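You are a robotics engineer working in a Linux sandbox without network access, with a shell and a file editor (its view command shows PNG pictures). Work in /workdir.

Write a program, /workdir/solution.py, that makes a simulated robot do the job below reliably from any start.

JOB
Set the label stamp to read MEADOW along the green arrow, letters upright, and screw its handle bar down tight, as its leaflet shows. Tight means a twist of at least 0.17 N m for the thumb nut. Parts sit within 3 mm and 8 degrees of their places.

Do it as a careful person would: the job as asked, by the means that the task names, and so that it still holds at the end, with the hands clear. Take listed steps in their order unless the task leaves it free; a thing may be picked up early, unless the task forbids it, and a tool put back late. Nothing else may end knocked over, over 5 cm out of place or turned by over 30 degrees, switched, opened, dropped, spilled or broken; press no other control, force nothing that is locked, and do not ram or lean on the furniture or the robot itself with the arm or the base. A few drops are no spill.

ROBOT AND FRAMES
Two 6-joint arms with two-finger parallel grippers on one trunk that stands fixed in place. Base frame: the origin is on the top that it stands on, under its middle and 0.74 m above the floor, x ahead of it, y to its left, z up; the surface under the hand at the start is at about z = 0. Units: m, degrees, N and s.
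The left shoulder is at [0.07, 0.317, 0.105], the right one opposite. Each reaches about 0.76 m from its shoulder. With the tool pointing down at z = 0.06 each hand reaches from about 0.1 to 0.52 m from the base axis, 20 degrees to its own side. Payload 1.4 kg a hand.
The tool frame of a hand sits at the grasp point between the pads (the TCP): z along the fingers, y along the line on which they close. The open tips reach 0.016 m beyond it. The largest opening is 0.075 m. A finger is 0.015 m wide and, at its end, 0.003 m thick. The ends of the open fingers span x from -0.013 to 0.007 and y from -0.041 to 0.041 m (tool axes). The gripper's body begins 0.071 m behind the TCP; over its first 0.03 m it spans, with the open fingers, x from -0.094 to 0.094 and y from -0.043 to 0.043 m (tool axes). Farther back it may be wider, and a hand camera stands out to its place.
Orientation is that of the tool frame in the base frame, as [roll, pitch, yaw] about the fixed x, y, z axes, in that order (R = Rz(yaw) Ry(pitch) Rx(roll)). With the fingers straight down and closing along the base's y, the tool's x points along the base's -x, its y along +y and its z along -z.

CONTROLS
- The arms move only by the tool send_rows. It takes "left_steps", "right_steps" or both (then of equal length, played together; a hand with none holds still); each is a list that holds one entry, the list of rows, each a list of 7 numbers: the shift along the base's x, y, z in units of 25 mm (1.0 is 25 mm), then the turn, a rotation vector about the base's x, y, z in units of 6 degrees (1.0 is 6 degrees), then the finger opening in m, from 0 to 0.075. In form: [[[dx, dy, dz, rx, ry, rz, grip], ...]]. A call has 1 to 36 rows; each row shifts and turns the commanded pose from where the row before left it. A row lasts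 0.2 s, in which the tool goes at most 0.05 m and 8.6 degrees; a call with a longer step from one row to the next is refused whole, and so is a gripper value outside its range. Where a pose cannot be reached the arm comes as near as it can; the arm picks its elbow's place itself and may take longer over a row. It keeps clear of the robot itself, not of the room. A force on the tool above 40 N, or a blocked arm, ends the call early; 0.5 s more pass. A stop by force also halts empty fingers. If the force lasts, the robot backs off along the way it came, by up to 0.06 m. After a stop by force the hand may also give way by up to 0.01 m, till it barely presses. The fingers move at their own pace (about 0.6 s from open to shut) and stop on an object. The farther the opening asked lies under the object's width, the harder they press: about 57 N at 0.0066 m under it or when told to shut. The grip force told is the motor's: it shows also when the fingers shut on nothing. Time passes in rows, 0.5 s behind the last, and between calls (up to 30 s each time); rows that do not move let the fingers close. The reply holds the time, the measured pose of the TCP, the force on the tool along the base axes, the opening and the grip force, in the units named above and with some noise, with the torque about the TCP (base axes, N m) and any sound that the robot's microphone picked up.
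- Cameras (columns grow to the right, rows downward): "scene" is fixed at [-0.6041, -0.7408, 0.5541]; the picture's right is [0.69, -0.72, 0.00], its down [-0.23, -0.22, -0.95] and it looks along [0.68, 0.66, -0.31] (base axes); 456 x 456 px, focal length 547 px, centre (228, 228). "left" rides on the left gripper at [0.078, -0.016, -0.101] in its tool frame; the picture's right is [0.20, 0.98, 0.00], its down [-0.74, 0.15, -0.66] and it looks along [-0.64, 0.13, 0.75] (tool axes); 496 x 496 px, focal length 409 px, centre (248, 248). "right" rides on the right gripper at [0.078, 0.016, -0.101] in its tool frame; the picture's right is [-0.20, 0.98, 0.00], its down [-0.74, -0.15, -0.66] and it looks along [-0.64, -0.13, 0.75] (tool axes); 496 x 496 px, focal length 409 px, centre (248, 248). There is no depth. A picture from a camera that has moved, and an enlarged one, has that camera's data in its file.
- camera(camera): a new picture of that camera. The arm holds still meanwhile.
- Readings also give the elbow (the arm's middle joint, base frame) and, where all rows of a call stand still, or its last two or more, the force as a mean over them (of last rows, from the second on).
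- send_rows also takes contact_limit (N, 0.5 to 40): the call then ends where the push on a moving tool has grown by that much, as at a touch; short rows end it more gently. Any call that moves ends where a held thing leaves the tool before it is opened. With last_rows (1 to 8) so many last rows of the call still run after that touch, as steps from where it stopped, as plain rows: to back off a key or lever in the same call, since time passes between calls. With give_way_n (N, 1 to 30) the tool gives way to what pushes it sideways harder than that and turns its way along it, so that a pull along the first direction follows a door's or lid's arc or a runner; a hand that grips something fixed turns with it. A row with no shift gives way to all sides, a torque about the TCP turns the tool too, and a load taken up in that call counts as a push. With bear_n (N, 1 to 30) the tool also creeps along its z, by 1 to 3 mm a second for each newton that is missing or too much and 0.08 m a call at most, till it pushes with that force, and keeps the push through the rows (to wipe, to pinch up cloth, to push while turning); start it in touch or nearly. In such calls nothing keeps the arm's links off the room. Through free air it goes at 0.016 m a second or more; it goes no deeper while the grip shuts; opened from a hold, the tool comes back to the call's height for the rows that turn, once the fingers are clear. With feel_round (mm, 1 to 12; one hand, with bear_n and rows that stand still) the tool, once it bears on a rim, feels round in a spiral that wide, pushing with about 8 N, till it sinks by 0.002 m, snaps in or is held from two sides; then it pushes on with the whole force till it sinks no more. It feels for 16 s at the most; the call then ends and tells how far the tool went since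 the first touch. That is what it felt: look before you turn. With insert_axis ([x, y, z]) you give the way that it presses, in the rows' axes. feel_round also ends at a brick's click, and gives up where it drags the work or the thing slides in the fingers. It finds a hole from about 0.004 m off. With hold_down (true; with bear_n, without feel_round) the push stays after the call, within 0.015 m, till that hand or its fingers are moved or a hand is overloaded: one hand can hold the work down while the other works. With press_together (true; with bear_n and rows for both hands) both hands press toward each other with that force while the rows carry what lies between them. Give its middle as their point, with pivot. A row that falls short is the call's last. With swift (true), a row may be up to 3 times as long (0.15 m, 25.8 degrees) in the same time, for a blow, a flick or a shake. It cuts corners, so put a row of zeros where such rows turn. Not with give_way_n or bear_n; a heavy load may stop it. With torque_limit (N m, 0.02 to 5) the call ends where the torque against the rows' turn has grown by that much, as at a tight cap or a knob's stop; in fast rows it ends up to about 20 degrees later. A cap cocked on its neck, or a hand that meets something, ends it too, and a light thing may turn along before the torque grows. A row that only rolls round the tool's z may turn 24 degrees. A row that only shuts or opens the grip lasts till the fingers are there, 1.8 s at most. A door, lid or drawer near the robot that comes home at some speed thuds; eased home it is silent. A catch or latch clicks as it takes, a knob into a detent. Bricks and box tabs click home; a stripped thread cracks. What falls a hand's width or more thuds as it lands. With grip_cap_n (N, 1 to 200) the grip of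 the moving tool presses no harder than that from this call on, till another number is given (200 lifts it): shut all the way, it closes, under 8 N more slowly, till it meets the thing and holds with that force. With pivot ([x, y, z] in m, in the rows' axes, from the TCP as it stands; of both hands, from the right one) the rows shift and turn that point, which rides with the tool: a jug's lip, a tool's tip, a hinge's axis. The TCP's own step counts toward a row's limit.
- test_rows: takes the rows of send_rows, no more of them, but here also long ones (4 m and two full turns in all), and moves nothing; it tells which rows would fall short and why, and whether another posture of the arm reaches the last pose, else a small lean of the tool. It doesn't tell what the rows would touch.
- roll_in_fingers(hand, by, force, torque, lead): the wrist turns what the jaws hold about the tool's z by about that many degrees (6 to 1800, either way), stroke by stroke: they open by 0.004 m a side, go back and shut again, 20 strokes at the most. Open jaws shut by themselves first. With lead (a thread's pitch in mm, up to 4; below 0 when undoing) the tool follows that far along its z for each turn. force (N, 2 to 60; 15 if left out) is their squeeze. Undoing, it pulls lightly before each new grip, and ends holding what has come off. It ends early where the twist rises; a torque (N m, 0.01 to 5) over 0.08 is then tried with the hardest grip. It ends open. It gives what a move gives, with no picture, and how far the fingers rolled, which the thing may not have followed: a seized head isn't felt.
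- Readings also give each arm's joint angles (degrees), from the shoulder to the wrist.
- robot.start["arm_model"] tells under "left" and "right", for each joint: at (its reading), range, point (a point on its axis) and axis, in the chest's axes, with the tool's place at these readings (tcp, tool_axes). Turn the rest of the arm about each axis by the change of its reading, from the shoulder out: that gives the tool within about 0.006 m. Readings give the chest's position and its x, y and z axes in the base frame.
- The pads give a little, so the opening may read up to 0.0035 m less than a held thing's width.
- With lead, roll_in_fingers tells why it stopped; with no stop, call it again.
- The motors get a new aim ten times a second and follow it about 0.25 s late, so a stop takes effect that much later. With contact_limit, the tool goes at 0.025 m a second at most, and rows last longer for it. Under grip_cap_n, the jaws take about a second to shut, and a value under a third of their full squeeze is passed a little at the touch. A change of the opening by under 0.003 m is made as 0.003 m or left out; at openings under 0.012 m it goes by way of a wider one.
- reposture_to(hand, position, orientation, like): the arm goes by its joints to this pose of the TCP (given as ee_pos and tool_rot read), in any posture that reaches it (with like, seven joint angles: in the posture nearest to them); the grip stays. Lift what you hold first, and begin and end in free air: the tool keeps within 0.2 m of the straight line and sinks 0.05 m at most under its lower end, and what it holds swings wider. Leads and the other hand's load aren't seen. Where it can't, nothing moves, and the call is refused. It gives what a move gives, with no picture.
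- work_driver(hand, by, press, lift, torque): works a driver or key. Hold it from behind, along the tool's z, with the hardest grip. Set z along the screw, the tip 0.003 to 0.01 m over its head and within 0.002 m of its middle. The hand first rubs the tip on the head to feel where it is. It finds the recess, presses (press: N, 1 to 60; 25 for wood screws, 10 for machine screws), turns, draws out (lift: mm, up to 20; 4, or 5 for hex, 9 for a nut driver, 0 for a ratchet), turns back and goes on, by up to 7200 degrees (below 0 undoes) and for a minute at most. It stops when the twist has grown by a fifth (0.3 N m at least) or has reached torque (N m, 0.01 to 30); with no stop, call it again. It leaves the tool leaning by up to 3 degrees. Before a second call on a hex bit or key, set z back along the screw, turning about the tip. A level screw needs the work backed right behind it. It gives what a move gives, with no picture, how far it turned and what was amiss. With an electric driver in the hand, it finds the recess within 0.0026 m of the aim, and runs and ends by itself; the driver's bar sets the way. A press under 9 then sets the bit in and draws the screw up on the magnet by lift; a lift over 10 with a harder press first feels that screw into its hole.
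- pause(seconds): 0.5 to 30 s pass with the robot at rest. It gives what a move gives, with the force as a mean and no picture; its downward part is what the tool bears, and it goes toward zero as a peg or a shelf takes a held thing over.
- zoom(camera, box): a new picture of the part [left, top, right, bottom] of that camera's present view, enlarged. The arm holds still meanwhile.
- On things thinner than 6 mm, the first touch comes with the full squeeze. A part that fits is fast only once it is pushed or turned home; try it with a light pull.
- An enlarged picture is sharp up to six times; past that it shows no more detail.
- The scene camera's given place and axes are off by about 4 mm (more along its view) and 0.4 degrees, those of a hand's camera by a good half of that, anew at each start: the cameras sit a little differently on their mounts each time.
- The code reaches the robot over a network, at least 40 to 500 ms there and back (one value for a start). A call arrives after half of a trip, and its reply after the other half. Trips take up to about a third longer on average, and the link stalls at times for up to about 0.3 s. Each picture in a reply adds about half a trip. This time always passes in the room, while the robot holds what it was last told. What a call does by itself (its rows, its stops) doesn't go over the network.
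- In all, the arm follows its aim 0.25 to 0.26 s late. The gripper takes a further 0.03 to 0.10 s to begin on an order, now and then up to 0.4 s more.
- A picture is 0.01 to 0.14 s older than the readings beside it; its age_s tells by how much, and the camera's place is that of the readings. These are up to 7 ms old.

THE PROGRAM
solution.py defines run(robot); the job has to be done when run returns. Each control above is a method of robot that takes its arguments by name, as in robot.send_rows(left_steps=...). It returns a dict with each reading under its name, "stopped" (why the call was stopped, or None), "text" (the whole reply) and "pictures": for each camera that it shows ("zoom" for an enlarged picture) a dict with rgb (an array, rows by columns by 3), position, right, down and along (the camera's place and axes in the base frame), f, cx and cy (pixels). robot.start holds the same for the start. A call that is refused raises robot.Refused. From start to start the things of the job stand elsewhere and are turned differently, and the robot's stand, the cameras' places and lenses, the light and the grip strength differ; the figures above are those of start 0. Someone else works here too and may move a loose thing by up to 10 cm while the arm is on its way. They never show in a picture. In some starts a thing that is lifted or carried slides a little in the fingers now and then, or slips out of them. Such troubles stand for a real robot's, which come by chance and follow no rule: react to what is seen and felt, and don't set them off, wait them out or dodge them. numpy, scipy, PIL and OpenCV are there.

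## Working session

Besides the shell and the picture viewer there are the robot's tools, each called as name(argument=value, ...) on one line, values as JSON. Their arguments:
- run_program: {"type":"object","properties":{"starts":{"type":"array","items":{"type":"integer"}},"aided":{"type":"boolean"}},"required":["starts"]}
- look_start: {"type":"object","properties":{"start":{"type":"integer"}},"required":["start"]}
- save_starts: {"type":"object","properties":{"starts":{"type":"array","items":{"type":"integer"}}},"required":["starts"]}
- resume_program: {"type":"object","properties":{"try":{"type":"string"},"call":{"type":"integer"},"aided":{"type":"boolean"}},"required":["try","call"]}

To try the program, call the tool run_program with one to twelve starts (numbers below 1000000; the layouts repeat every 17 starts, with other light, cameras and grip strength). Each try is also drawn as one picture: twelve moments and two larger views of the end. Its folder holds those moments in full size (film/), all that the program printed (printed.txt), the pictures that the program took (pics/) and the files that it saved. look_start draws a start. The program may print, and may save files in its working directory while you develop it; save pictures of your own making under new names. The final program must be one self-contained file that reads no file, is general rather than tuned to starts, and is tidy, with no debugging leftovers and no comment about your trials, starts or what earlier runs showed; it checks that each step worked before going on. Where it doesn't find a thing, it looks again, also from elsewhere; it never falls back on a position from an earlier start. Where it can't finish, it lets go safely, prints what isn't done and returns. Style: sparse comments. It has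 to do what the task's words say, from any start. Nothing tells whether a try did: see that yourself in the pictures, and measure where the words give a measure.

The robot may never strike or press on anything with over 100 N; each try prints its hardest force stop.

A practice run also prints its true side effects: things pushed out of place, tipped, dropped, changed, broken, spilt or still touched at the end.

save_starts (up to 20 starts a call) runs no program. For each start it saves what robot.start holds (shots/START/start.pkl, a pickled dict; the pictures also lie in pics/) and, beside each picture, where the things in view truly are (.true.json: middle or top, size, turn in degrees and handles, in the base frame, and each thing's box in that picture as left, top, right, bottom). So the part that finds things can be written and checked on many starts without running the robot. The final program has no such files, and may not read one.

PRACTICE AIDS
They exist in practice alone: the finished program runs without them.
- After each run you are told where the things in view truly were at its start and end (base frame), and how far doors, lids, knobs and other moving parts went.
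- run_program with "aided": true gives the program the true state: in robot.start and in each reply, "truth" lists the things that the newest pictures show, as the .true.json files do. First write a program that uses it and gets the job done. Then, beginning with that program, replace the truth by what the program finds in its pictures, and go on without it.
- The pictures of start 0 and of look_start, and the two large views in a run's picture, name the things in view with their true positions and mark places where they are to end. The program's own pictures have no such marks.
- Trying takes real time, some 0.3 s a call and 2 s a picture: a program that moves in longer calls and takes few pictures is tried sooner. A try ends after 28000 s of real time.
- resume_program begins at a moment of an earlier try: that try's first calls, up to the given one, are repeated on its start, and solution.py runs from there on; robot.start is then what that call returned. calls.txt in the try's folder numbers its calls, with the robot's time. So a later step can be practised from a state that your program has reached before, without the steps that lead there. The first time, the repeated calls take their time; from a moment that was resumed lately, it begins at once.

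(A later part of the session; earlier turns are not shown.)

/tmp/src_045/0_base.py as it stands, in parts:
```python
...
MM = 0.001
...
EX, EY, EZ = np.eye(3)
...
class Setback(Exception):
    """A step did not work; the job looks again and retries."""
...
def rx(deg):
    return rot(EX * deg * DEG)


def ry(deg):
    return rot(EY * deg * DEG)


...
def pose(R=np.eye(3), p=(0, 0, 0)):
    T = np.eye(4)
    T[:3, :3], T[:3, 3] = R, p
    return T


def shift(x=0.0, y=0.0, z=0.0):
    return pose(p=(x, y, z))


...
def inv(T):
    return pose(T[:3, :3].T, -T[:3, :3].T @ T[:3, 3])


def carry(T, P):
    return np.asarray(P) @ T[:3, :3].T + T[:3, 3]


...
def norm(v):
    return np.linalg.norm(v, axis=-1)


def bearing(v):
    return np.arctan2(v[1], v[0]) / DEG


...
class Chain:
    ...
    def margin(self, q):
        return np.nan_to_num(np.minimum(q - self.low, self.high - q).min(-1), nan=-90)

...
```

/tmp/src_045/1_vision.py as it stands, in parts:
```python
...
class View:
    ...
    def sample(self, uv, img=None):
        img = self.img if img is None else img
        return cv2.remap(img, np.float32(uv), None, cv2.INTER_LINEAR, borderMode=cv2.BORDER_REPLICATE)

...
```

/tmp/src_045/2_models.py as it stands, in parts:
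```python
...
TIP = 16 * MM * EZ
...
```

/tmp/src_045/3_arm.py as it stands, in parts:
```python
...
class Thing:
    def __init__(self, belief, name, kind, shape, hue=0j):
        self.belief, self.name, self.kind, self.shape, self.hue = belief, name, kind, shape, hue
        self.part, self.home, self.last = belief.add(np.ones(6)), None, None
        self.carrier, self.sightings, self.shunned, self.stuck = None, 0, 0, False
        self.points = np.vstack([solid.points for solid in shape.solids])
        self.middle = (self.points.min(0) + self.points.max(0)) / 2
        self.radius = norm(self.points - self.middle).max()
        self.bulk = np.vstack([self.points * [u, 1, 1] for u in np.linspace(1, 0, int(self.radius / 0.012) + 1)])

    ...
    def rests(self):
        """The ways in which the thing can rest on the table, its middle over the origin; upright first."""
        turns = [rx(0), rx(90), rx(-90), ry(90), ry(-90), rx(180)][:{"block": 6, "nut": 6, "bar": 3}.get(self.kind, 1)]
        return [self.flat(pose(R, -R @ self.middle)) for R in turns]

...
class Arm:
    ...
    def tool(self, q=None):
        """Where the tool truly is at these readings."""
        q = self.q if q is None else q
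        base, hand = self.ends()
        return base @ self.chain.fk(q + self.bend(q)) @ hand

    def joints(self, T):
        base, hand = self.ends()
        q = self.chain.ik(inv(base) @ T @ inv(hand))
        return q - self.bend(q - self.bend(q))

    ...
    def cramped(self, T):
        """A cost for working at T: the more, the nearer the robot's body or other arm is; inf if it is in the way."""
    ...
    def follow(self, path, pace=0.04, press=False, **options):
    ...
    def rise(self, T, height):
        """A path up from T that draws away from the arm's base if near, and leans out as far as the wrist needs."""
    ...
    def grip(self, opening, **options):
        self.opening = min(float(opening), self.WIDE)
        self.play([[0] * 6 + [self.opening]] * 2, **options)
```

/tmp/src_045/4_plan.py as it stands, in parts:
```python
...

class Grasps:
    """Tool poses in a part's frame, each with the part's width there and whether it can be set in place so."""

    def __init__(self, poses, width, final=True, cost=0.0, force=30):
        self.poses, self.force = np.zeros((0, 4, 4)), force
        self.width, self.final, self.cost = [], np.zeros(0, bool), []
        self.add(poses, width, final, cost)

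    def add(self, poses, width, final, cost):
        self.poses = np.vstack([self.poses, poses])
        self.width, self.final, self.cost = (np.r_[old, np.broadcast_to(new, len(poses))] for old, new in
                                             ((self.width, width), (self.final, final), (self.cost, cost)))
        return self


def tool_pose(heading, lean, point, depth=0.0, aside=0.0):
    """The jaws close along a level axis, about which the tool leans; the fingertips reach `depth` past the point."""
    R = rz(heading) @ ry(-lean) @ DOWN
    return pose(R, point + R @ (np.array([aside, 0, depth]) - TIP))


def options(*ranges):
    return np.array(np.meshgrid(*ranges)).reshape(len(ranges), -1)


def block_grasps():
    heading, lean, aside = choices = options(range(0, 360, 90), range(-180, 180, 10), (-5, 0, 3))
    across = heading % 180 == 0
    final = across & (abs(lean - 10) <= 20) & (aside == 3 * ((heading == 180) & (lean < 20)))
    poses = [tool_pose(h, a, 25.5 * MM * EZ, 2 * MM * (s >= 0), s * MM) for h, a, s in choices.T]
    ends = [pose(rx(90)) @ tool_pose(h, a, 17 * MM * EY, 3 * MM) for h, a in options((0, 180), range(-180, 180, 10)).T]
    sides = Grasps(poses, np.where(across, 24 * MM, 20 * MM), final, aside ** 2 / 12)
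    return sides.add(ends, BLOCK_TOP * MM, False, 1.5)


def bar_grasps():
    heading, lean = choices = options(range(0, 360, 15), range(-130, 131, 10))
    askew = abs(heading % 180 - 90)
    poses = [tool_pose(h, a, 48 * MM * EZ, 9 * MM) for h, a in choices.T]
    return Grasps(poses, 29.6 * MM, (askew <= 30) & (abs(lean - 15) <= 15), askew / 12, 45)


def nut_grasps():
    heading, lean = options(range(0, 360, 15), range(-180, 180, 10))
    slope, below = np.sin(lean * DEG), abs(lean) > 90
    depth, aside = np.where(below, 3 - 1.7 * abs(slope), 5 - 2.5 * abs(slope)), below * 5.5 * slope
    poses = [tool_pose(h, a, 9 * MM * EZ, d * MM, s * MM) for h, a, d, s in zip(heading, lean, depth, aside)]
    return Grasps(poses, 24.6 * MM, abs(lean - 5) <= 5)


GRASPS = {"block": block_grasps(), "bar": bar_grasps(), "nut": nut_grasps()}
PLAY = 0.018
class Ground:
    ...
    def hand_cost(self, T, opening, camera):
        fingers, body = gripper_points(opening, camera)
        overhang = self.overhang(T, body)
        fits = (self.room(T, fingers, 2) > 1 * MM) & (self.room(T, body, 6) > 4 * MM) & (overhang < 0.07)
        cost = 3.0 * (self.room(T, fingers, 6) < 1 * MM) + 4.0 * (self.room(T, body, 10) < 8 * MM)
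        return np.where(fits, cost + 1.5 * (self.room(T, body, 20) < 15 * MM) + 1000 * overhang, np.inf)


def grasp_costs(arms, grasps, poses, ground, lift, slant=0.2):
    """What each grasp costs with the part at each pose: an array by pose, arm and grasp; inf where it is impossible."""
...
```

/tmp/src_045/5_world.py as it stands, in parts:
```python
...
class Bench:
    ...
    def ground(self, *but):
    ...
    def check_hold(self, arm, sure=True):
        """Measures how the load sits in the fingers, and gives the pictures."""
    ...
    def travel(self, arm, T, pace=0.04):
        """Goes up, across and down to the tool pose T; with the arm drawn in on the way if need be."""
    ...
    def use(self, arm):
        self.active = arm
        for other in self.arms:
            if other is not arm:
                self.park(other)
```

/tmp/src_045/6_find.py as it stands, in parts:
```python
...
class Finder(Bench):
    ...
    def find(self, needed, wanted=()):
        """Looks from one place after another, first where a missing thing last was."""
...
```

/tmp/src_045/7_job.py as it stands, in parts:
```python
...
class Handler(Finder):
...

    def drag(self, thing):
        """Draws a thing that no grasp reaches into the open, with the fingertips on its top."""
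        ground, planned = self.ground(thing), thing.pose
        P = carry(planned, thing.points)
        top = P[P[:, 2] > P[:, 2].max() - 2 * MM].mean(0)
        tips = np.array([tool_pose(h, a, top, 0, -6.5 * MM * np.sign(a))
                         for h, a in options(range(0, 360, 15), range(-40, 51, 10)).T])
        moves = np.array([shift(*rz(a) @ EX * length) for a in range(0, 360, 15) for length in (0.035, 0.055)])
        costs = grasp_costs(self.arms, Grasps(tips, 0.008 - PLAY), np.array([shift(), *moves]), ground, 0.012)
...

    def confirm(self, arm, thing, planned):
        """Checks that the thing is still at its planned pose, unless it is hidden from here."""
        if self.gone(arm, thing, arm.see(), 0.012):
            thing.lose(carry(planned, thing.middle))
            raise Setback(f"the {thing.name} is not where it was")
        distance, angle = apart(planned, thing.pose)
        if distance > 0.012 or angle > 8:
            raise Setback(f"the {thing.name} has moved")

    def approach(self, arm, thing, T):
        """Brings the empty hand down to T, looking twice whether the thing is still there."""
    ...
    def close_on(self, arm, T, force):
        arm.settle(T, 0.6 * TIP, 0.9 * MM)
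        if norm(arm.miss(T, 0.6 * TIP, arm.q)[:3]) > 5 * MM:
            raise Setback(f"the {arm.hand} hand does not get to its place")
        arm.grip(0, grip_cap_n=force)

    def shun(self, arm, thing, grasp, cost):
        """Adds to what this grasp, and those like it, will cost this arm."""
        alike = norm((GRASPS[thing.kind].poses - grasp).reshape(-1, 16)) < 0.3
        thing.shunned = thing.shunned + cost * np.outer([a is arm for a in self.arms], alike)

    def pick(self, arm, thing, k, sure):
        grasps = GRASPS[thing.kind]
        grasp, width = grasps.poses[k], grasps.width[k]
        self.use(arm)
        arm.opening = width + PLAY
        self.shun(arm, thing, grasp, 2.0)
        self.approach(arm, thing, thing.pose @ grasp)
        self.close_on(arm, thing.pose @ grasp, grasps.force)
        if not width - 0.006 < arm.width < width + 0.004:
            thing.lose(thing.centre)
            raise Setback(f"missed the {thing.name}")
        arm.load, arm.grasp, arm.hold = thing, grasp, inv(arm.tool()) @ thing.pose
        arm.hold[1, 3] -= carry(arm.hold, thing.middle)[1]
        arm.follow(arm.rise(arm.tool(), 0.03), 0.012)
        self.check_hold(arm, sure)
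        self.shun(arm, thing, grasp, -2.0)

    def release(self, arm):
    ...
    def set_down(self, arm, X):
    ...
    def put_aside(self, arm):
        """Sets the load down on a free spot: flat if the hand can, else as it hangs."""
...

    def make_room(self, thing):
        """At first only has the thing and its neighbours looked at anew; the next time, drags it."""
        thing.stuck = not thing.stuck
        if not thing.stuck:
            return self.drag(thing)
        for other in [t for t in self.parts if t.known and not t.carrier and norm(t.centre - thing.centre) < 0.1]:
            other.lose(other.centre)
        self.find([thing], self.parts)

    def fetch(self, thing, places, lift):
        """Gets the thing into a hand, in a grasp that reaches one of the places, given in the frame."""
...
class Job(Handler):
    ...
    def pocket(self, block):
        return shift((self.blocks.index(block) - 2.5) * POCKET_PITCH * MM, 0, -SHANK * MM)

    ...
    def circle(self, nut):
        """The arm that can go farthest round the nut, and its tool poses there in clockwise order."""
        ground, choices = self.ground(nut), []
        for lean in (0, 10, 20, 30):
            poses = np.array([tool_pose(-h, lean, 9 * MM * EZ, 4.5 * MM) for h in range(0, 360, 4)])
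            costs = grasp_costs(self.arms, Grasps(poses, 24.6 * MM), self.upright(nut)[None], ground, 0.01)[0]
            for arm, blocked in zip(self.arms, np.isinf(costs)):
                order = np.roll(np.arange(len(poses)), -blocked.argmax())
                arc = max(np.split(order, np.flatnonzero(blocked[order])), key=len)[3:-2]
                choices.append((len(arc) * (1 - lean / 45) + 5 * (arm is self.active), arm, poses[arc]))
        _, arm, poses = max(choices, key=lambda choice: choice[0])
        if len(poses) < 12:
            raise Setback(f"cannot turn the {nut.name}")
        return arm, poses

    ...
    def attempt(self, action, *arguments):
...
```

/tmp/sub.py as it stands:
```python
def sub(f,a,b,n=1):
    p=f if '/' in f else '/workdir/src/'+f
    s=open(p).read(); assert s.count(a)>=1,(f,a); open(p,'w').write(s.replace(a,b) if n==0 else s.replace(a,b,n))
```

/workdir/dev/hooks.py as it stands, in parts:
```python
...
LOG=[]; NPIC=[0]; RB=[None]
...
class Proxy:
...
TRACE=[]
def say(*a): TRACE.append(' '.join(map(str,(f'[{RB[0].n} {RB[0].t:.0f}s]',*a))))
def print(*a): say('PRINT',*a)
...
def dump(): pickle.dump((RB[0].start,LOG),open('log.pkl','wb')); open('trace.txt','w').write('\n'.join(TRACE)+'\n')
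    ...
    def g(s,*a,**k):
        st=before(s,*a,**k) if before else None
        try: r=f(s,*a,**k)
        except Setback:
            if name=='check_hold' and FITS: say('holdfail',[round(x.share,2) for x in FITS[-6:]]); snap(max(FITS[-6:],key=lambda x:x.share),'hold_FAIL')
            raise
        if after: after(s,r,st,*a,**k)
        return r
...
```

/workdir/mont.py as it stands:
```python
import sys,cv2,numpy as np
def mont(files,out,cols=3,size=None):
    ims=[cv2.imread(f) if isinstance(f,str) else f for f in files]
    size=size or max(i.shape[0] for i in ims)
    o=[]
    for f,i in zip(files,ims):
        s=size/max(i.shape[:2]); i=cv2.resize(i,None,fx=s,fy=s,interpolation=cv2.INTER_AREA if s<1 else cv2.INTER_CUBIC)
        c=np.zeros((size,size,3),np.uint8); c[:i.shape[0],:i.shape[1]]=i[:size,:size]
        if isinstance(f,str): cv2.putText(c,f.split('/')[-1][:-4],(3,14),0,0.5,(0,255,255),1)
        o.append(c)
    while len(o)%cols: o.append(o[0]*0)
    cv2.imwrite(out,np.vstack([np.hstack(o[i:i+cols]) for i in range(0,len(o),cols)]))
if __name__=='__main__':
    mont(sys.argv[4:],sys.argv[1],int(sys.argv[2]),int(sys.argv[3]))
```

```bash
cd /workdir && cat src/6_find.py
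```

```text
# ---------------------------------------------------------------- searching the table

CELL = 0.004
TABLE = np.stack(np.meshgrid(np.arange(-0.1, 0.9, CELL), np.arange(-0.8, 0.8, CELL), [0.0], indexing="ij"), -1)[:, :, 0]
PLACES = TABLE[::5, ::5].reshape(-1, 3) + 0.015 * EZ
LOOKOUTS = np.array([[base, shoulder, elbow, -5, yaw, roll] for base in range(-90, 91, 15)
                     for shoulder, elbow in ((-25, 25), (-12, 10), (0, -2), (20, -28), (31, -42))
                     for yaw, roll in ((0, 0), (-10, 55), (10, -55), (-8, 105), (8, -105))], float)

# Large things from above: rectangles in mm, painted in turn with how much table, wood and other colours speak for them.
PATTERNS = {
    "frame": [((-140, 140, -62, 62), (0.7, 0, -0.7)), ((-114, 114, -36, 36), (-1, 0, 1))],
    "holder": [((-100, 100, -80, 80), (0, -1, 0)), ((-78, 78, -58, 58), (-1, 1, 0))],
    "bar": [((-122, 122, -36, 36), (0.1, -0.5, 0)), ((-100, 100, -14, 14), (-0.5, 1, 0))],
    "leaflet": [((-250, 250, -30, 0), (1, 0, 0)), ((-250, 250, 0, 50), (2, 0, 0)),
                ((-210, 210, 0, 50), (-1.5, 0, 0.5)), ((-170, 170, 50, 150), (-1, 0, 0))],
}

# Small things, in mm: the corners of the coloured part, and points that look like wood where they show beside it.
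OUTLINES = {"block": (corners((-10, 10), (-12, 12), (SHANK, BLOCK_TOP)), corners((-5, 5), (-5, 5), (3, 8, 13))),
            "nut": (np.r_[ring(7.5, 0, n=8), ring(12.3, 4, n=12), ring(12.3, NUT_TOP, n=12)], ring(5, 9))}
TUMBLES = Rotation.random(15000, random_state=0).as_matrix()


class Snapshot:
    """A picture sorted by colour, with the camera's cast taken off by the table's hue."""

    def __init__(self, view, mask=None):
        r, g, b = np.moveaxis(np.log(view.img + 6), 2, 0)
        mask = np.ones(r.shape, np.uint8) if mask is None else mask
        self.view, self.mask, self.hue = view, mask, np.complex64(0.87 * (r - b) + 1j * (g - (r + b) / 2))
        table = (np.abs(self.hue.imag - 0.23) < 0.13) & (np.abs(self.hue.real) < 0.4) & (mask > 0)
        if table.mean() > 0.05:
            self.hue += HUES["table"] - np.median(self.hue.real[table]) - 1j * np.median(self.hue.imag[table])
        table = np.abs(self.hue - HUES["table"]) < 0.08
        wood = (np.abs(np.angle(self.hue / HUES["wood"])) < 0.5) & (np.abs(np.abs(self.hue) - 0.38) < 0.22)
        self.classes = np.uint8(np.dstack([table, wood, ~table & ~wood, mask]) * mask[..., None] * 255)

    def shows_table(self, P):
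        """Whether a fair part of these points in the camera show the table; at the leaflet's drawings they do not."""
        uv = self.view.project(P)
        near = self.view.sample(uv[None], self.classes)[0][self.view.inside(uv)].sum(0)
        return near[0] > 0.25 * near[3]

    def like(self, hue):
        share = self.hue / hue
        return self.mask & (np.abs(share) > 0.55) & (np.abs(np.angle(share)) < (0.24 if hue.real > 0 else 0.45))

    def blobs(self, camera, hue):
        """Points in the camera where a patch of this hue has about the size of a small part."""
        like = cv2.morphologyEx(self.like(hue), cv2.MORPH_CLOSE, np.ones((7, 7)))
        _, _, stats, centres = cv2.connectedComponentsWithStats(like)
        for i in np.argsort(-stats[1:, 4]) + 1:
            ray = self.view.ray(centres[i])
            P = ray * (camera[2, 3] - 0.02) / max(-camera[2, :3] @ ray, 0.01)
            if norm(P) < 0.56 and 130 < stats[i, 4] * (P[2] / self.view.f / MM) ** 2 < 2000:
                yield P

    def tumbled(self, thing, P):
        """Poses of any tilt near P in the camera, whose outline best matches the largest patch of the thing's hue."""
        like = cv2.morphologyEx(self.like(thing.hue), cv2.MORPH_OPEN, np.ones((3, 3)))
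        like = cv2.morphologyEx(like, cv2.MORPH_CLOSE, np.ones((21, 21)))
        count, patches, stats, _ = cv2.connectedComponentsWithStats(like)
        if count < 2:
            return []
        patch, ways = patches == 1 + stats[1:, 4].argmax(), ring(1, 0, n=24)[:, :2]
        extent = (np.argwhere(patch)[:, ::-1] @ ways.T).max(0)
        middle = extent @ ways / 12
        extent -= ways @ middle
        head, shank = (points * MM for points in OUTLINES[thing.kind])
        turned = (head - head.mean(0)) @ TUMBLES.swapaxes(1, 2)
        reach = ((self.view.project(turned + P) - self.view.project(P)) @ ways.T).max(1)
        reach -= reach @ ways @ ways.T / 12
        scale = reach @ extent / norm(reach) ** 2
        at = self.view.ray(middle) * norm(P) / scale[:, None] - TUMBLES @ head.mean(0)
        wood = self.view.sample(self.view.project(shank @ TUMBLES.swapaxes(1, 2) + at[:, None]),
                                np.float32(np.where(patch, 0.5, self.classes[..., 1] / 255)))
        misfit = norm(reach * scale[:, None] - extent) / extent.mean()
        cost = 10 * misfit + (np.log(scale) / 0.15) ** 2 - 3 * wood.mean(1)
        return [pose(TUMBLES[i], at[i]) for i in np.argsort(cost)[:200]]


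def from_above(view, classes, camera, height, steepest=0.33):
    """The shares of table, wood, other colours and all that is seen, on the level plane at this height."""
    P = carry(inv(camera), TABLE + height * EZ)
    uv = view.project(P)
    seen = (P[..., 2] > 0.02) & view.inside(uv) & (camera[2, 3] - height > steepest * norm(P))
    return view.sample(np.clip(uv, -1, 1e4), classes) * np.float32(seen[..., None] / 255)


def match(top, pattern, step, turns=180):
    """The best few places of a pattern in a view from above, as (score, pose)."""
    half = int(np.hypot(*np.abs(pattern[0][0])[1:3]) * MM / CELL) + 8
    padded = np.pad(np.float32(top[..., :3]), ((half, half), (half, half), (0, 0)))
    u, scores = np.arange(-half, half + 1) * CELL / MM, []
    for yaw in range(0, turns, step):
        kernel, w = np.zeros((len(u), len(u), 3), np.float32), (u[:, None] + 1j * u) * np.exp(-1j * yaw * DEG)
        for (x0, x1, y0, y1), weights in pattern:
            kernel[(x0 <= w.real) & (w.real < x1) & (y0 <= w.imag) & (w.imag < y1)] = weights
        scores.append(cv2.matchTemplate(padded, kernel, cv2.TM_CCORR) / kernel.max(2).sum())
    best, yaw = np.max(scores, 0), np.argmax(scores, 0) * step
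    for _ in range(3):
        at = np.unravel_index(best.argmax(), best.shape)
        yield best[at], pose(rz(yaw[at]), TABLE[at])
        best[norm(TABLE - TABLE[at]) < 0.06] = 0


class Finder(Bench):
    LOOSE = np.diag([0.02] * 3 + [12 * DEG] * 3) ** 2

    def __init__(self, robot):
        super().__init__(robot)
        self.album, self.chart, self.searched = [], np.zeros((*TABLE.shape[:2], 4)), set()
        self.blind, self.surveyed = True, False
        view = View(robot.start["pictures"]["scene"])
        self.widen_rim(from_above(view, Snapshot(view).classes, view.told, 0, 0.2))

    def widen_rim(self, top):
        table = cv2.morphologyEx(np.uint8(top[..., 0] > 0.5), cv2.MORPH_OPEN, np.ones((7, 7)))
        points = np.vstack([self.rim, TABLE[table > 0]])
        self.rim = points[ConvexHull(points[:, :2]).vertices]

    def open_part(self, arm, view, things=()):
        """The pixels that neither the gripper nor one of these things covers."""
        mask = np.ones(view.rgb.shape[:2], np.uint8)
        bodies = [carry(inv(arm.mount), solid.points) for solid in gripper_solids(arm.width)]
        bodies += [carry(inv(arm.camera()) @ t.pose, solid.points) for t in things for solid in t.shape.solids]
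        for P in bodies:
            if P[:, 2].min() > 0.005:
                cv2.fillConvexPoly(mask, cv2.convexHull(np.int32(view.project(P))), 0)
        return cv2.erode(mask, np.ones((9, 9)))

    def coverage(self, camera, view, mask):
        """How well a small part would show at each place."""
        P = carry(inv(camera), PLACES)
        uv, distance = view.project(P), norm(P)
        u, v = np.int32(np.clip(uv, 0, view.size - 1)).T
        steep = np.clip((camera[2, 3] / distance - 0.42) / 0.2, 0, 1)
        return mask[v, u] * view.inside(uv, 25) * steep * np.clip((0.56 - distance) / 0.15, 0, 1)

    def go_and_look(self, weight, used, arms=None):
        """Takes the arm and posture that show most of the weighted places."""
        ground, choices = self.ground(), []
        for arm in arms or self.arms:
            mask = cv2.erode(self.open_part(arm, arm.view), np.ones((31, 31)))
            poses, points = np.array([arm.tool(q) for q in LOOKOUTS]), self.swept(arm)
            free = (ground.room(poses, points, 20) > 0.03) & (ground.overhang(poses, points) == 0)
            for i in np.flatnonzero(free & (LOOKOUTS[:, 1] <= (0 if self.blind else 90))):
                way = np.abs(LOOKOUTS[i] - arm.q) @ [1, 1, 1, 0, 0, 0.4] + 150 * (arm is not self.active)
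                gain = weight @ self.coverage(poses[i] @ arm.mount, arm.view, mask) / (200 + way)
                choices.append((gain * ((arm, i) not in used), arm, i))
        for _, arm, i in sorted(choices, key=lambda choice: -choice[0])[:30]:
            used.add((arm, i))
            with suppress(NoWay):
                self.use(arm)
                arm.opening = arm.WIDE
                self.travel(arm, arm.tool(LOOKOUTS[i]))
                return arm
        raise Setback("no place to look from")

    def identify(self, thing, view, groups):
        """Tries groups of poses in turn and gives the first fit that is good in spite of its look-alikes, or None.

        A group comes with the number of pixels by which its poses may be off.
        """
        def best(starts, *reaches):
            fits = [Fit([view], thing.shape, X, X, self.LOOSE, (*reaches, 6, 4, 3, 2, 2)) for X in starts]
            return max(fits, key=lambda fit: fit.share if fit.share < 0.78 else 1 + (fit.share - 0.7) * fit.count)

        far = 17 if thing.hue else 6
        for poses, reach in groups:
            starts = slide(view, thing.shape, poses, reach)
            if starts and starts[0][0] > 0.2:
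                fit = best([X for _, X in starts[:5]], far, 2 * far // 3)
                if fit.share > 0.45:
                    fit = best([fit.X @ twin for twin in TWINS[thing.kind]], far - 2)
                if 0.55 < fit.share < 0.95 and thing.hue and thing.last is not None:
                    middle = carry(fit.X, thing.middle)
                    swings = [about(middle, rot(w * DEG)) @ fit.X for a in (10, 20) for w in ring(a, 0, n=6)]
                    fit = best([fit.X] + [X for _, X in slide(view, thing.shape, swings, 40)[:5]], 12)
                whole = not thing.hue or view.inside(view.project(carry(fit.X, thing.points))).mean() > 0.8
                if whole and fit.share > 0.78 and fit.count > 0.45 * thing.shape.visible(fit.X)[:, 9].sum():
                    return fit
        return None

    def likely(self, arm, shot, thing, surround):
        """Whether the thing may lie amid these points: in reach, and on the table unless it fell onto something."""
        centre = surround.mean(0)
        near = centre[0] > -0.1 and min(norm(centre - a.chain.base) for a in self.arms) < 0.68
        beside = any(norm(t.centre - centre) < t.radius + 0.02 for t in self.standing(self.leaflet))
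        return near and ((beside and thing.last is not None) or shot.shows_table(carry(inv(arm.camera()), surround)))

    def guesses(self, thing, camera, P, view):
        """Groups of poses in the camera, the likelier first, in which the thing's head would show in line with P."""
        def spun(rest):
            head, way = carry(rest, [0, 0, thing.points[:, 2].max() - 0.007]), camera[:3, :3] @ P
            at = camera[:3, 3] + way * (head[2] - camera[2, 3]) / way[2]
            turns = (0,) if thing.kind == "nut" and abs(rest[2, 2]) > 0.99 else range(0, 360, 15)
            return [inv(camera) @ pose(rz(a), at) @ shift(*-head) @ rest for a in turns]

        rests = thing.rests() if thing.kind == "block" else [thing.rests()[i] for i in (0, 1, 5)]
        yield spun(rests[0]), 120
        yield [X for rest in rests[1:] for X in spun(rest)], 120
        if thing.last is not None:
            yield Snapshot(view).tumbled(thing, P), 28

    def spot_small(self, arm, shot, thing, zooms):
        """Gives the places where the thing may lie, if it is not made out at any."""
        camera, leads = arm.camera(), []
        for P in shot.blobs(camera, thing.hue):
            centre = carry(camera, P)
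            if not self.likely(arm, shot, thing, centre + ring(0.03, 0, n=24)):
                continue
            others = [carry(inv(camera), t.centre) for t in self.standing(thing) if t.hue]
            if arm.tuned and any(norm(np.cross(Q, P / norm(P))) < 0.014 for Q in others):
                continue
            key = next((key for key in zooms if norm(key - P) < 0.008), tuple(P))
            zooms[key] = zooms.get(key) or self.close_up(arm, shot.view, P, 0.035)
            self.screen(arm, [zooms[key]], thing, centre)
            fit = self.identify(thing, zooms[key], self.guesses(thing, camera, P, zooms[key]))
            same = [t for t in self.standing() if t.hue == thing.hue]
            if fit and not any(self.learn(arm, t, fit, 30) for t in same) and self.adopt(arm, thing, fit):
                return []
            leads.append(centre)
        return leads

    def spot_large(self, arm, shot, thing):
        camera, leads = arm.camera(), []
        top = {"frame": PLATE_TOP, "holder": 18, "bar": BAR_THICK}[thing.kind] * MM
        for lift in (0, 0.04) if thing is self.bar and thing.last is not None else (0,):
            for score, X in match(from_above(shot.view, shot.classes, camera, top + lift), PATTERNS[thing.kind], 4):
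                (x0, x1, y0, y1), _ = PATTERNS[thing.kind][0]
                surround = carry(X, corners(np.linspace(x0, x1, 12), (y0, y1), (top / MM,)) * MM)
                if score < 0.3 or not self.likely(arm, shot, thing, surround):
                    continue
                self.screen(arm, [shot.view], thing, X[:3, 3])
                turns = [X @ pose(rz(a + b), lift * EZ) for a in (-5, -2.5, 0, 2.5, 5) for b in (0, 180)]
                groups = [(inv(camera) @ turns @ shift(y=-rest[1, 3]) @ rest, 42)
                          for rest in thing.rests()[:1 if thing.last is None else 2]]
                fit = self.identify(thing, shot.view, groups)
                if fit and self.adopt(arm, thing, fit):
                    return []
                leads += [X[:3, 3]] * int(score > 0.4)
        return leads

    def update_chart(self):
        """Lays the pictures so far on the table, by what is now known of the arms, and seeks the leaflet's foot."""
        self.chart[:] = 0
        for arm, q, classes in self.album:
            if arm.tuned:
                self.chart += from_above(arm.view, classes, arm.tool(q) @ arm.mount, 0)
        score, X = next(match(self.chart / np.maximum(self.chart[..., 3:], 1), PATTERNS["leaflet"], 3, 360))
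        self.leaflet.lose(None)
        if score > 0.6:
            self.leaflet.put(X, 5 * MM, 2)
        self.blind = not self.leaflet.known and len(self.album) < 14

    def recheck(self, arm, thing, view):
        """Sights a known thing anew. If the survey saw it only once and it is not there, that was a mistake."""
        P, unproven = carry(inv(arm.camera()), thing.centre), thing.sightings < 2 and not self.surveyed
        if view.inside(view.project(P), 20) and self.gone(arm, thing, view) and unproven and norm(P) < 0.55:
            if self.gone(arm, thing, self.close_up(arm, view, P, thing.radius + 0.012), 0.012):
                thing.lose(None)

    def look_round(self, arm):
        """Looks for all that is missing in a new picture. Gives how well each place showed, and leads to follow."""
        view, zooms = arm.see(), {}
        shot = Snapshot(view, self.open_part(arm, view))
        loose = [t for t in self.things if not t.carrier and t is not self.leaflet]
        for thing in loose:
            if thing.known and (arm.tuned or thing is self.frame):
                self.recheck(arm, thing, view)
        leads = sum((self.spot_small(arm, shot, t, zooms) for t in loose if t.hue and not (t.known and arm.tuned)), [])
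        leads += sum((self.spot_large(arm, shot, t) for t in loose if not t.hue and not t.known), [])
        known = self.standing(self.leaflet)
        leads = [p for p in leads if all(norm(p - t.centre) > 0.015 + 0.7 * t.radius for t in known)]
        if arm.tuned:
            self.widen_rim(from_above(view, shot.classes, arm.camera(), 0, 0.5))
        if not self.surveyed:
            self.album.append((arm, arm.q, shot.classes))
            self.update_chart()
        mask = cv2.erode(self.open_part(arm, view, known), np.ones((21, 21)))
        shown = [self.coverage(arm.camera(), view, part) for part in (mask, 0.7 * shot.mask)]
        return np.maximum(*shown), leads

    def around(self, point, radius):
        return np.exp(-0.5 * (norm((PLACES - point)[:, :2]) / radius) ** 2)

    def find(self, needed, wanted=()):
        """Looks from one place after another, first where a missing thing last was."""
        r = np.min([norm(PLACES - arm.chain.base) for arm in self.arms], axis=0)
        reachable = (r > 0.06) * np.clip((0.66 - r) / 0.1, 0, 1) * np.clip(PLACES[:, 0] / 0.1 + 0.2, 0.1, 1)
        unseen, leads, followed = np.ones(len(PLACES)), [], []
        for count in range(45):
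            missing = [t for t in (*needed, *(wanted if count < 18 else ())) if not t.known]
            if not missing:
                return self.searched.clear()
            weight = np.mean([np.exp(-(PLACES[:, 1] / 0.6) ** 4) if t.last is None else
                              0.01 + self.around(t.last, 0.07) + 0.1 * self.around(t.last, 0.2) for t in missing], 0)
            leads = [p for p in leads if sum(norm(p - before) < 0.05 for before in followed) < 2][:1]
            followed += leads
            weight = reachable * weight * unseen + sum(4 * self.around(p, 0.06) for p in leads)
            try:
                arm = self.go_and_look(weight, self.searched) if count else self.active
            except Setback:
                continue
            shown, leads = self.look_round(arm)
            unseen = unseen * (1 - 0.85 * shown) + 0.003
            if not self.surveyed and sum(not thing.known for thing in self.refused) > 2:
                self.forget()
        if not all(t.known for t in needed):
            raise Setback("cannot find the " + ", the ".join(t.name for t in needed if not t.known))

    def forget(self):
        """Starts afresh, since an early sighting must have been wrong."""
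        for thing in (self.frame, self.holder, *self.parts):
            thing.lose(None)
        for arm in self.arms:
            self.belief.fade(arm.part, 0, arm.DOUBT)
            arm.tuned = False
        self.refused, self.searched = set(), set()
        raise Setback("the sightings contradict each other")

    def survey(self):
        for arm in self.arms:
            for base in (0, -25, 25, -50):
                if arm.find_mount():
                    break
                self.travel(arm, arm.tool(arm.TUCKED + [base * arm.side, 0, 0, 0, 0, 0]))
        self.find([self.frame, *self.parts], [self.holder, self.leaflet])
        for arm in sorted(self.arms, key=lambda arm: arm is not self.active):
            used = set()
            for place in (-0.08, 0.08, 0):
                self.go_and_look(self.around(carry(self.frame.pose, place * EX), 0.06), used, [arm])
                self.look_round(arm)
                self.find([self.frame, *self.parts])
        self.surveyed, self.blind = True, False

    def bare(self, points):
        """Whether the table was seen bare all round these points."""
        table = cv2.blur(np.float32(self.chart[..., 0] > 0.4 * self.chart[..., 3]), (15, 15))
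        return table[tuple(np.int32((points - TABLE[0, 0])[:, :2] / CELL).T)] > 0.8
```

```bash
cd /workdir && P=runs/045_start180/pics; python3 mont.py /tmp/m1.png 4 380 $P/273_right.png $P/339_left.png $P/344_left.png $P/443_left.png $P/445_left.png $P/457_left.png $P/459_left.png $P/465_left.png; grep -n "zoom\|camera\|send_rows\|pause" runs/045_start180/calls.txt | sed -n '150,215p' | awk '{printf "%s %s %s | ", $1,$2,$4}'
```

```text
212:212 328.8 send_rows | 213:213 329.1 camera | 214:214 329.5 zoom | 215:215 331.5 send_rows | 216:216 333.1 send_rows | 217:217 334.7 send_rows | 218:218 335.0 camera | 219:219 335.4 zoom | 220:220 339.6 send_rows | 221:221 339.9 camera | 222:222 340.4 zoom | 223:223 341.9 send_rows | 224:224 344.3 send_rows | 225:225 344.6 camera | 226:226 345.2 zoom | 231:231 354.4 send_rows | 236:236 364.1 send_rows | 237:237 364.3 camera | 238:238 366.4 pause | 239:239 366.6 camera | 240:240 367.1 zoom | 243:243 380.0 send_rows | 304:304 398.7 camera | 307:307 405.8 send_rows | 308:308 406.0 camera | 309:309 406.6 zoom | 310:310 409.4 pause | 323:323 422.3 send_rows | 404:404 454.5 send_rows | 405:405 454.8 camera | 406:406 457.8 send_rows | 407:407 458.1 camera | 408:408 459.9 send_rows | 409:409 466.5 send_rows | 410:410 469.1 send_rows | 411:411 470.9 pause | 416:416 481.5 send_rows | 417:417 482.5 send_rows | 418:418 482.8 camera | 419:419 485.7 send_rows | 420:420 485.9 camera | 421:421 487.8 send_rows | 422:422 489.4 send_rows | 423:423 490.9 send_rows | 424:424 493.1 send_rows | 425:425 495.3 send_rows | 426:426 495.6 camera | 427:427 496.1 zoom | 430:430 505.6 send_rows | 431:431 508.1 send_rows | 432:432 508.4 camera | 433:433 508.9 zoom | 434:434 512.0 send_rows | 435:435 513.4 send_rows | 436:436 516.0 send_rows | 437:437 516.3 camera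 | 440:440 525.9 send_rows | 441:441 528.5 send_rows | 446:446 537.2 send_rows | 447:447 537.5 camera | 448:448 540.3 send_rows | 449:449 540.6 camera | 450:450 542.5 send_rows | 451:451 544.0 send_rows | 452:452 546.0 send_rows | 453:453 548.2 send_rows | 
```

View /tmp/m1.png

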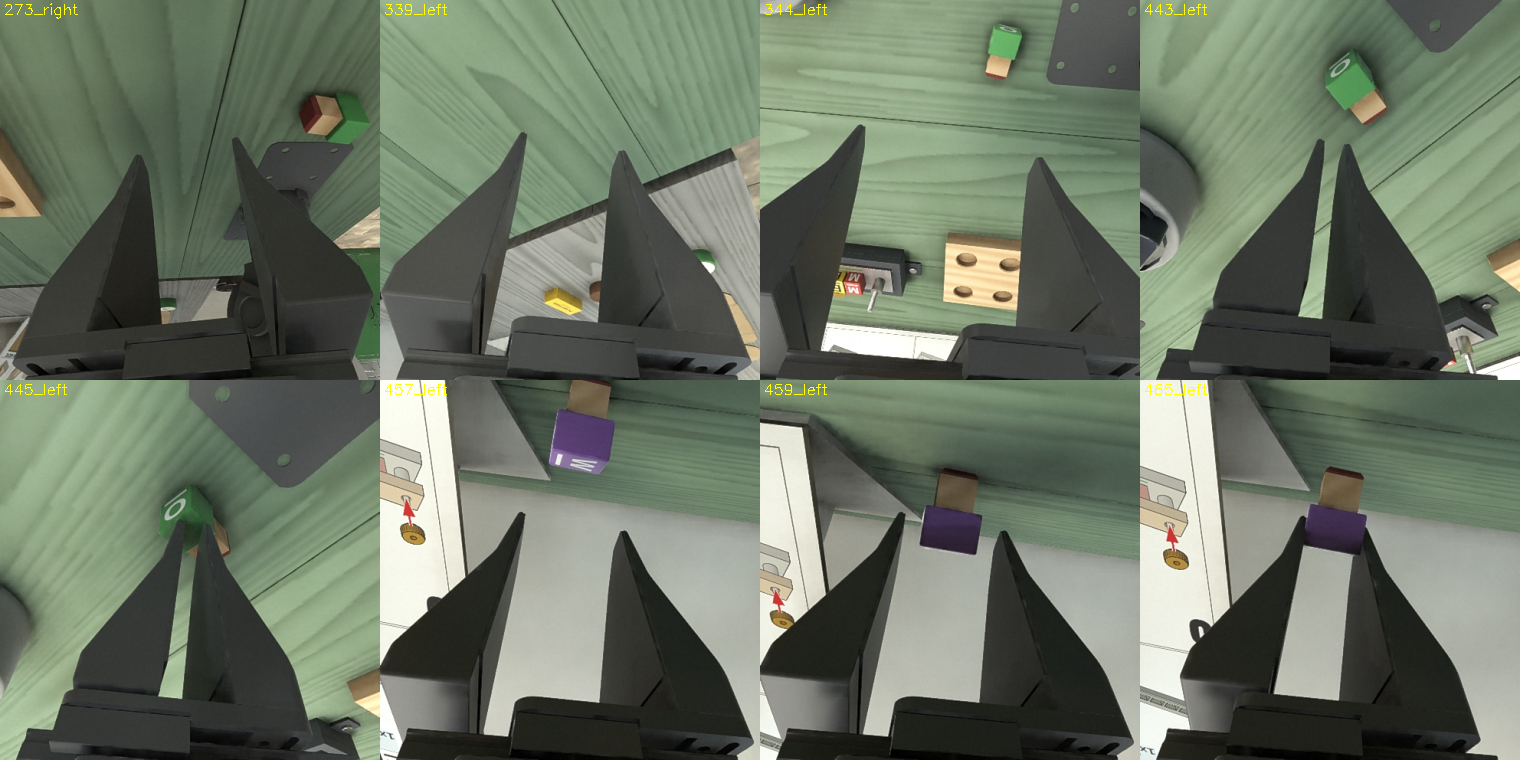

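```bash
cd /workdir && cat /tmp/sub.py && python3 - <<'E'
exec(open('/tmp/sub.py').read())
import re
f='src/7_job.py'
s=open(f).read()
a=s.index('    def drag(self, thing):'); b=s.index('    def confirm(self')
s=s[:a]+s[b:]
open(f,'w').write(s)
sub(f,'''        arm.load, arm.grasp, arm.hold = thing, grasp, inv(arm.tool()) @ thing.pose
        arm.hold[1, 3] -= carry(arm.hold, thing.middle)[1]
        arm.follow(arm.rise(arm.tool(), 0.03), 0.012)
        self.check_hold(arm, sure)
        self.shun(arm, thing, grasp, -2.0)
''','''        self.lift(arm, thing, grasp, sure)
        self.shun(arm, thing, grasp, -2.0)

    def lift(self, arm, thing, grasp, sure):
        arm.load, arm.grasp, arm.hold = thing, grasp, inv(arm.tool()) @ thing.pose
        arm.hold[1, 3] -= carry(arm.hold, GRIP_POINT[thing.kind])[1]
        arm.follow(arm.rise(arm.tool(), 0.03), 0.012)
        self.check_hold(arm, sure)
''')
sub(f,'''    def make_room(self, thing):
        """At first only has the thing and its neighbours looked at anew; the next time, drags it."""
        thing.stuck = not thing.stuck
        if not thing.stuck:
            return self.drag(thing)
''','''    def pinch_out(self, thing):
        """Pinches a thing that no proper grasp reaches, any way round, and sets it down in the open."""
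        point, widths = carry(thing.pose, GRIP_POINT[thing.kind]), (0.024, 0.034, 0.044)
        point[2] = max(point[2] - 3 * MM, 4 * MM)
        poses = [inv(thing.pose) @ tool_pose(h, a, point) for h, a in options(range(0, 360, 15), range(-50, 51, 10)).T]
        costs = np.array([grasp_costs(self.arms, Grasps(poses, width), thing.pose[None], self.ground(), 0.012)[0]
                          + 50 * width for width in widths])
        costs += np.random.uniform(0, 3, costs.shape[1:])  # so that a pinch that failed is not just repeated
        checked = set()
        while np.isfinite(costs).any():
            i, a, k = np.unravel_index(costs.argmin(), costs.shape)
            arm = self.arms[a]
            self.use(arm)
            arm.opening = widths[i] + PLAY
            if (a, k) in checked:
                self.approach(arm, thing, thing.pose @ poses[k])
                self.close_on(arm, thing.pose @ poses[k], GRASPS[thing.kind].force)
                self.lift(arm, thing, poses[k], False)
                return self.put_aside(arm)
            checked.add((a, k))
            costs[:, a, k] += arm.cramped(thing.pose @ poses[k])

    def make_room(self, thing):
        """At first only has the thing and its neighbours looked at anew; the next time, moves it."""
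        thing.stuck = not thing.stuck
        if not thing.stuck:
            return self.pinch_out(thing)
''')
f='src/4_plan.py'
sub(f,'''class Grasps:
''','''GRIP_POINT = {"block": 25.5 * MM * EZ, "bar": 48 * MM * EZ, "nut": 9 * MM * EZ}


class Grasps:
''')
sub(f,'tool_pose(h, a, 25.5 * MM * EZ, 2','tool_pose(h, a, GRIP_POINT["block"], 2')
sub(f,'tool_pose(h, a, 48 * MM * EZ, 9','tool_pose(h, a, GRIP_POINT["bar"], 9')
sub(f,'tool_pose(h, a, 9 * MM * EZ, d','tool_pose(h, a, GRIP_POINT["nut"], d')
sub('src/7_job.py','tool_pose(-h, lean, 9 * MM * EZ, 4.5','tool_pose(-h, lean, GRIP_POINT["nut"], 4.5')
E
grep -n "GRIP_POINT" src/*.py | cut -c1-170
```

```text
def sub(f,a,b,n=1):
    p=f if '/' in f else '/workdir/src/'+f
    s=open(p).read(); assert s.count(a)>=1,(f,a); open(p,'w').write(s.replace(a,b) if n==0 else s.replace(a,b,n))
src/4_plan.py:5:GRIP_POINT = {"block": 25.5 * MM * EZ, "bar": 48 * MM * EZ, "nut": 9 * MM * EZ}
src/4_plan.py:37:    poses = [tool_pose(h, a, GRIP_POINT["block"], 2 * MM * (s >= 0), s * MM) for h, a, s in choices.T]
src/4_plan.py:46:    poses = [tool_pose(h, a, GRIP_POINT["bar"], 9 * MM) for h, a in choices.T]
src/4_plan.py:54:    poses = [tool_pose(h, a, GRIP_POINT["nut"], d * MM, s * MM) for h, a, d, s in zip(heading, lean, depth, aside)]
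src/7_job.py:100:        arm.hold[1, 3] -= carry(arm.hold, GRIP_POINT[thing.kind])[1]
src/7_job.py:161:        point, widths = carry(thing.pose, GRIP_POINT[thing.kind]), (0.024, 0.034, 0.044)
src/7_job.py:339:            poses = np.array([tool_pose(-h, lean, GRIP_POINT["nut"], 4.5 * MM) for h in range(0, 360, 4)])
```

```bash
cd /workdir && python3 - <<'E'
exec(open('/tmp/sub.py').read())
f='src/7_job.py'
sub(f,'carry(arm.hold, GRIP_POINT[thing.kind])[1]','carry(arm.hold @ grasp, TIP)[1]')
sub(f,'''        poses = [inv(thing.pose) @ tool_pose(h, a, point) for h, a in options(range(0, 360, 15), range(-50, 51, 10)).T]
''','''        poses = inv(thing.pose) @ [tool_pose(h, a, point) for h, a in options(range(0, 360, 15), range(-50, 51, 10)).T]
''')
sub(f,'''        costs += np.random.uniform(0, 3, costs.shape[1:])  # so that a pinch that failed is not just repeated
''','''        costs += 4 * sum(norm((poses - tried).reshape(-1, 16)) < 0.5 for tried in thing.pinches)
''')
sub(f,'''            if (a, k) in checked:
                self.approach''','''            if (a, k) in checked:
                thing.pinches.append(poses[k])
                self.approach''')
sub('src/3_arm.py','self.carrier, self.sightings, self.shunned, self.stuck = None, 0, 0, False','self.carrier, self.sightings, self.shunned, self.stuck, self.pinches = None, 0, 0, False, []')
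E
cat > dev/x16.py <<'E'
import random
def tell(job,t):
    k={'block':'letter block','nut':'thumb nut'}.get(t.kind,t.name); c=t.centre if t.known else t.last
    T=[u for u in (job.robot.truth or []) if u['name']==k]
    if T: u=min(T,key=lambda u:norm(c-u['centre'])); say('TRUTH',t.name,t.known,c.round(3),u['centre'],'tilt',u['tilt']); return u['tilt']
def persist(job,*step,n=7):
    for i in range(n):
        if job.attempt(*step): return i
        any(job.attempt(job.free_hands) for _ in range(3))
    return 'FAILED'
RES=[]
def topple(job,t,rnd):
    job.find([t]); arm,place=job.fetch(t,job.pocket(t)[None],.025); g=job.ground()
    stops=job.stops(t,g,t.rests()[1:5])
    c=grasp_costs([arm],Grasps([inv(arm.hold)],arm.width),shift(z=.004)@stops,g,.012,.6)[:,0,0]
    if not np.isfinite(c).any():
        T=job.stops(t,g,t.rests()[:1])[rnd.randrange(20)]; T=shift(z=.03)@T@inv(arm.hold)
        best=None
        for X in job.stops(t,g,t.rests()[:1]):
            for ax in (rx(35),rx(-35),ry(35),ry(-35)):
                T=shift(z=.012)@X@pose(ax)@inv(arm.hold)
                if arm.chain.margin(arm.joints(T))>8 and arm.chain.margin(arm.joints(shift(z=.03)@T))>4 and g.hand_cost(T[None],.06,arm.mount[:3,3])[0]<1 and norm((T[:3,3]-arm.chain.base)[:2])>.22: best=T; break
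            if best is not None: break
        job.travel(arm,best); say('INJECT drop',t.name); arm.grip(.06); arm.follow(arm.rise(arm.tool(),.03),.012); arm.grip(0); arm.aim=None
        raise Setback('injected slip')
    job.set_down(arm,stops[c.argmin()])
def pinch(job,t,rnd):
    job.find([t]); a=t.centre; up=t.pose[2,:3].round(1); n=RB[0].n
    k=np.argsort(np.abs(t.pose[2,:3]))[0]; yaw=bearing(t.pose[:3,k]); off=rnd.choice((15,30,45,60,75))
    t.pinches=[inv(t.pose)@tool_pose(h,l,carry(t.pose,GRIP_POINT[t.kind])) for h in range(0,360,15) for l in range(-50,51,10) if abs((h-yaw-off+45)%90-45)>33]
    msg='ok'; nl=len(LOG)
    try: job.pinch_out(t)
    except Setback as e: msg=str(e); [job.attempt(job.free_hands) for _ in range(2)]
    ws=[e[4][job.active.hand+'_grip_width'] for e in LOG[nl:] if e[0]=='call' and e[2]=='camera']
    G=t.pinches[-1]; skew=np.degrees(np.arccos(np.abs(G[:3,1]).max()))
    want=t.centre if t.known else t.last; m=RB[0].n-n; job.find([t])
    RES.append(f'pinch {t.name} up {up} skew {skew:.0f} [{msg}] calls {m} w {np.round(np.array(ws[:5])/MM)} moved {norm(t.centre-a)/MM:.0f} off {norm(t.centre-want)/MM:.0f} up {t.pose[2,:3].round(1)}')
def scenario(job):
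    rnd=random.Random(str(job.robot.start['right_ee_pos'])); B=rnd.sample(job.blocks,6)
    RES.append(f'survey {persist(job,job.survey)} {RB[0].n}')
    for t in (B[0],B[1],job.nuts[0]): persist(job,pinch,job,t,rnd,n=1)
    for t in B[2:5]:
        persist(job,topple,job,t,rnd,n=1); persist(job,pinch,job,t,rnd,n=1); persist(job,pinch,job,t,rnd,n=1)
def run(robot):
    robot=Proxy(robot); t0=time.time()
    try: scenario(Job(robot))
    except Exception: say('CRASH',traceback.format_exc())
    dump()
    builtins.print(f'calls {robot.n} pics {NPIC[0]} real {time.time()-t0:.0f}s cpu {time.process_time():.0f}s'); builtins.print('\n'.join(RES))
    for l in [l for l in TRACE if 'CRASH' in l][-3:]: builtins.print(l[-400:])
E
./build.sh x16
```

```text
2131 solution.py
```

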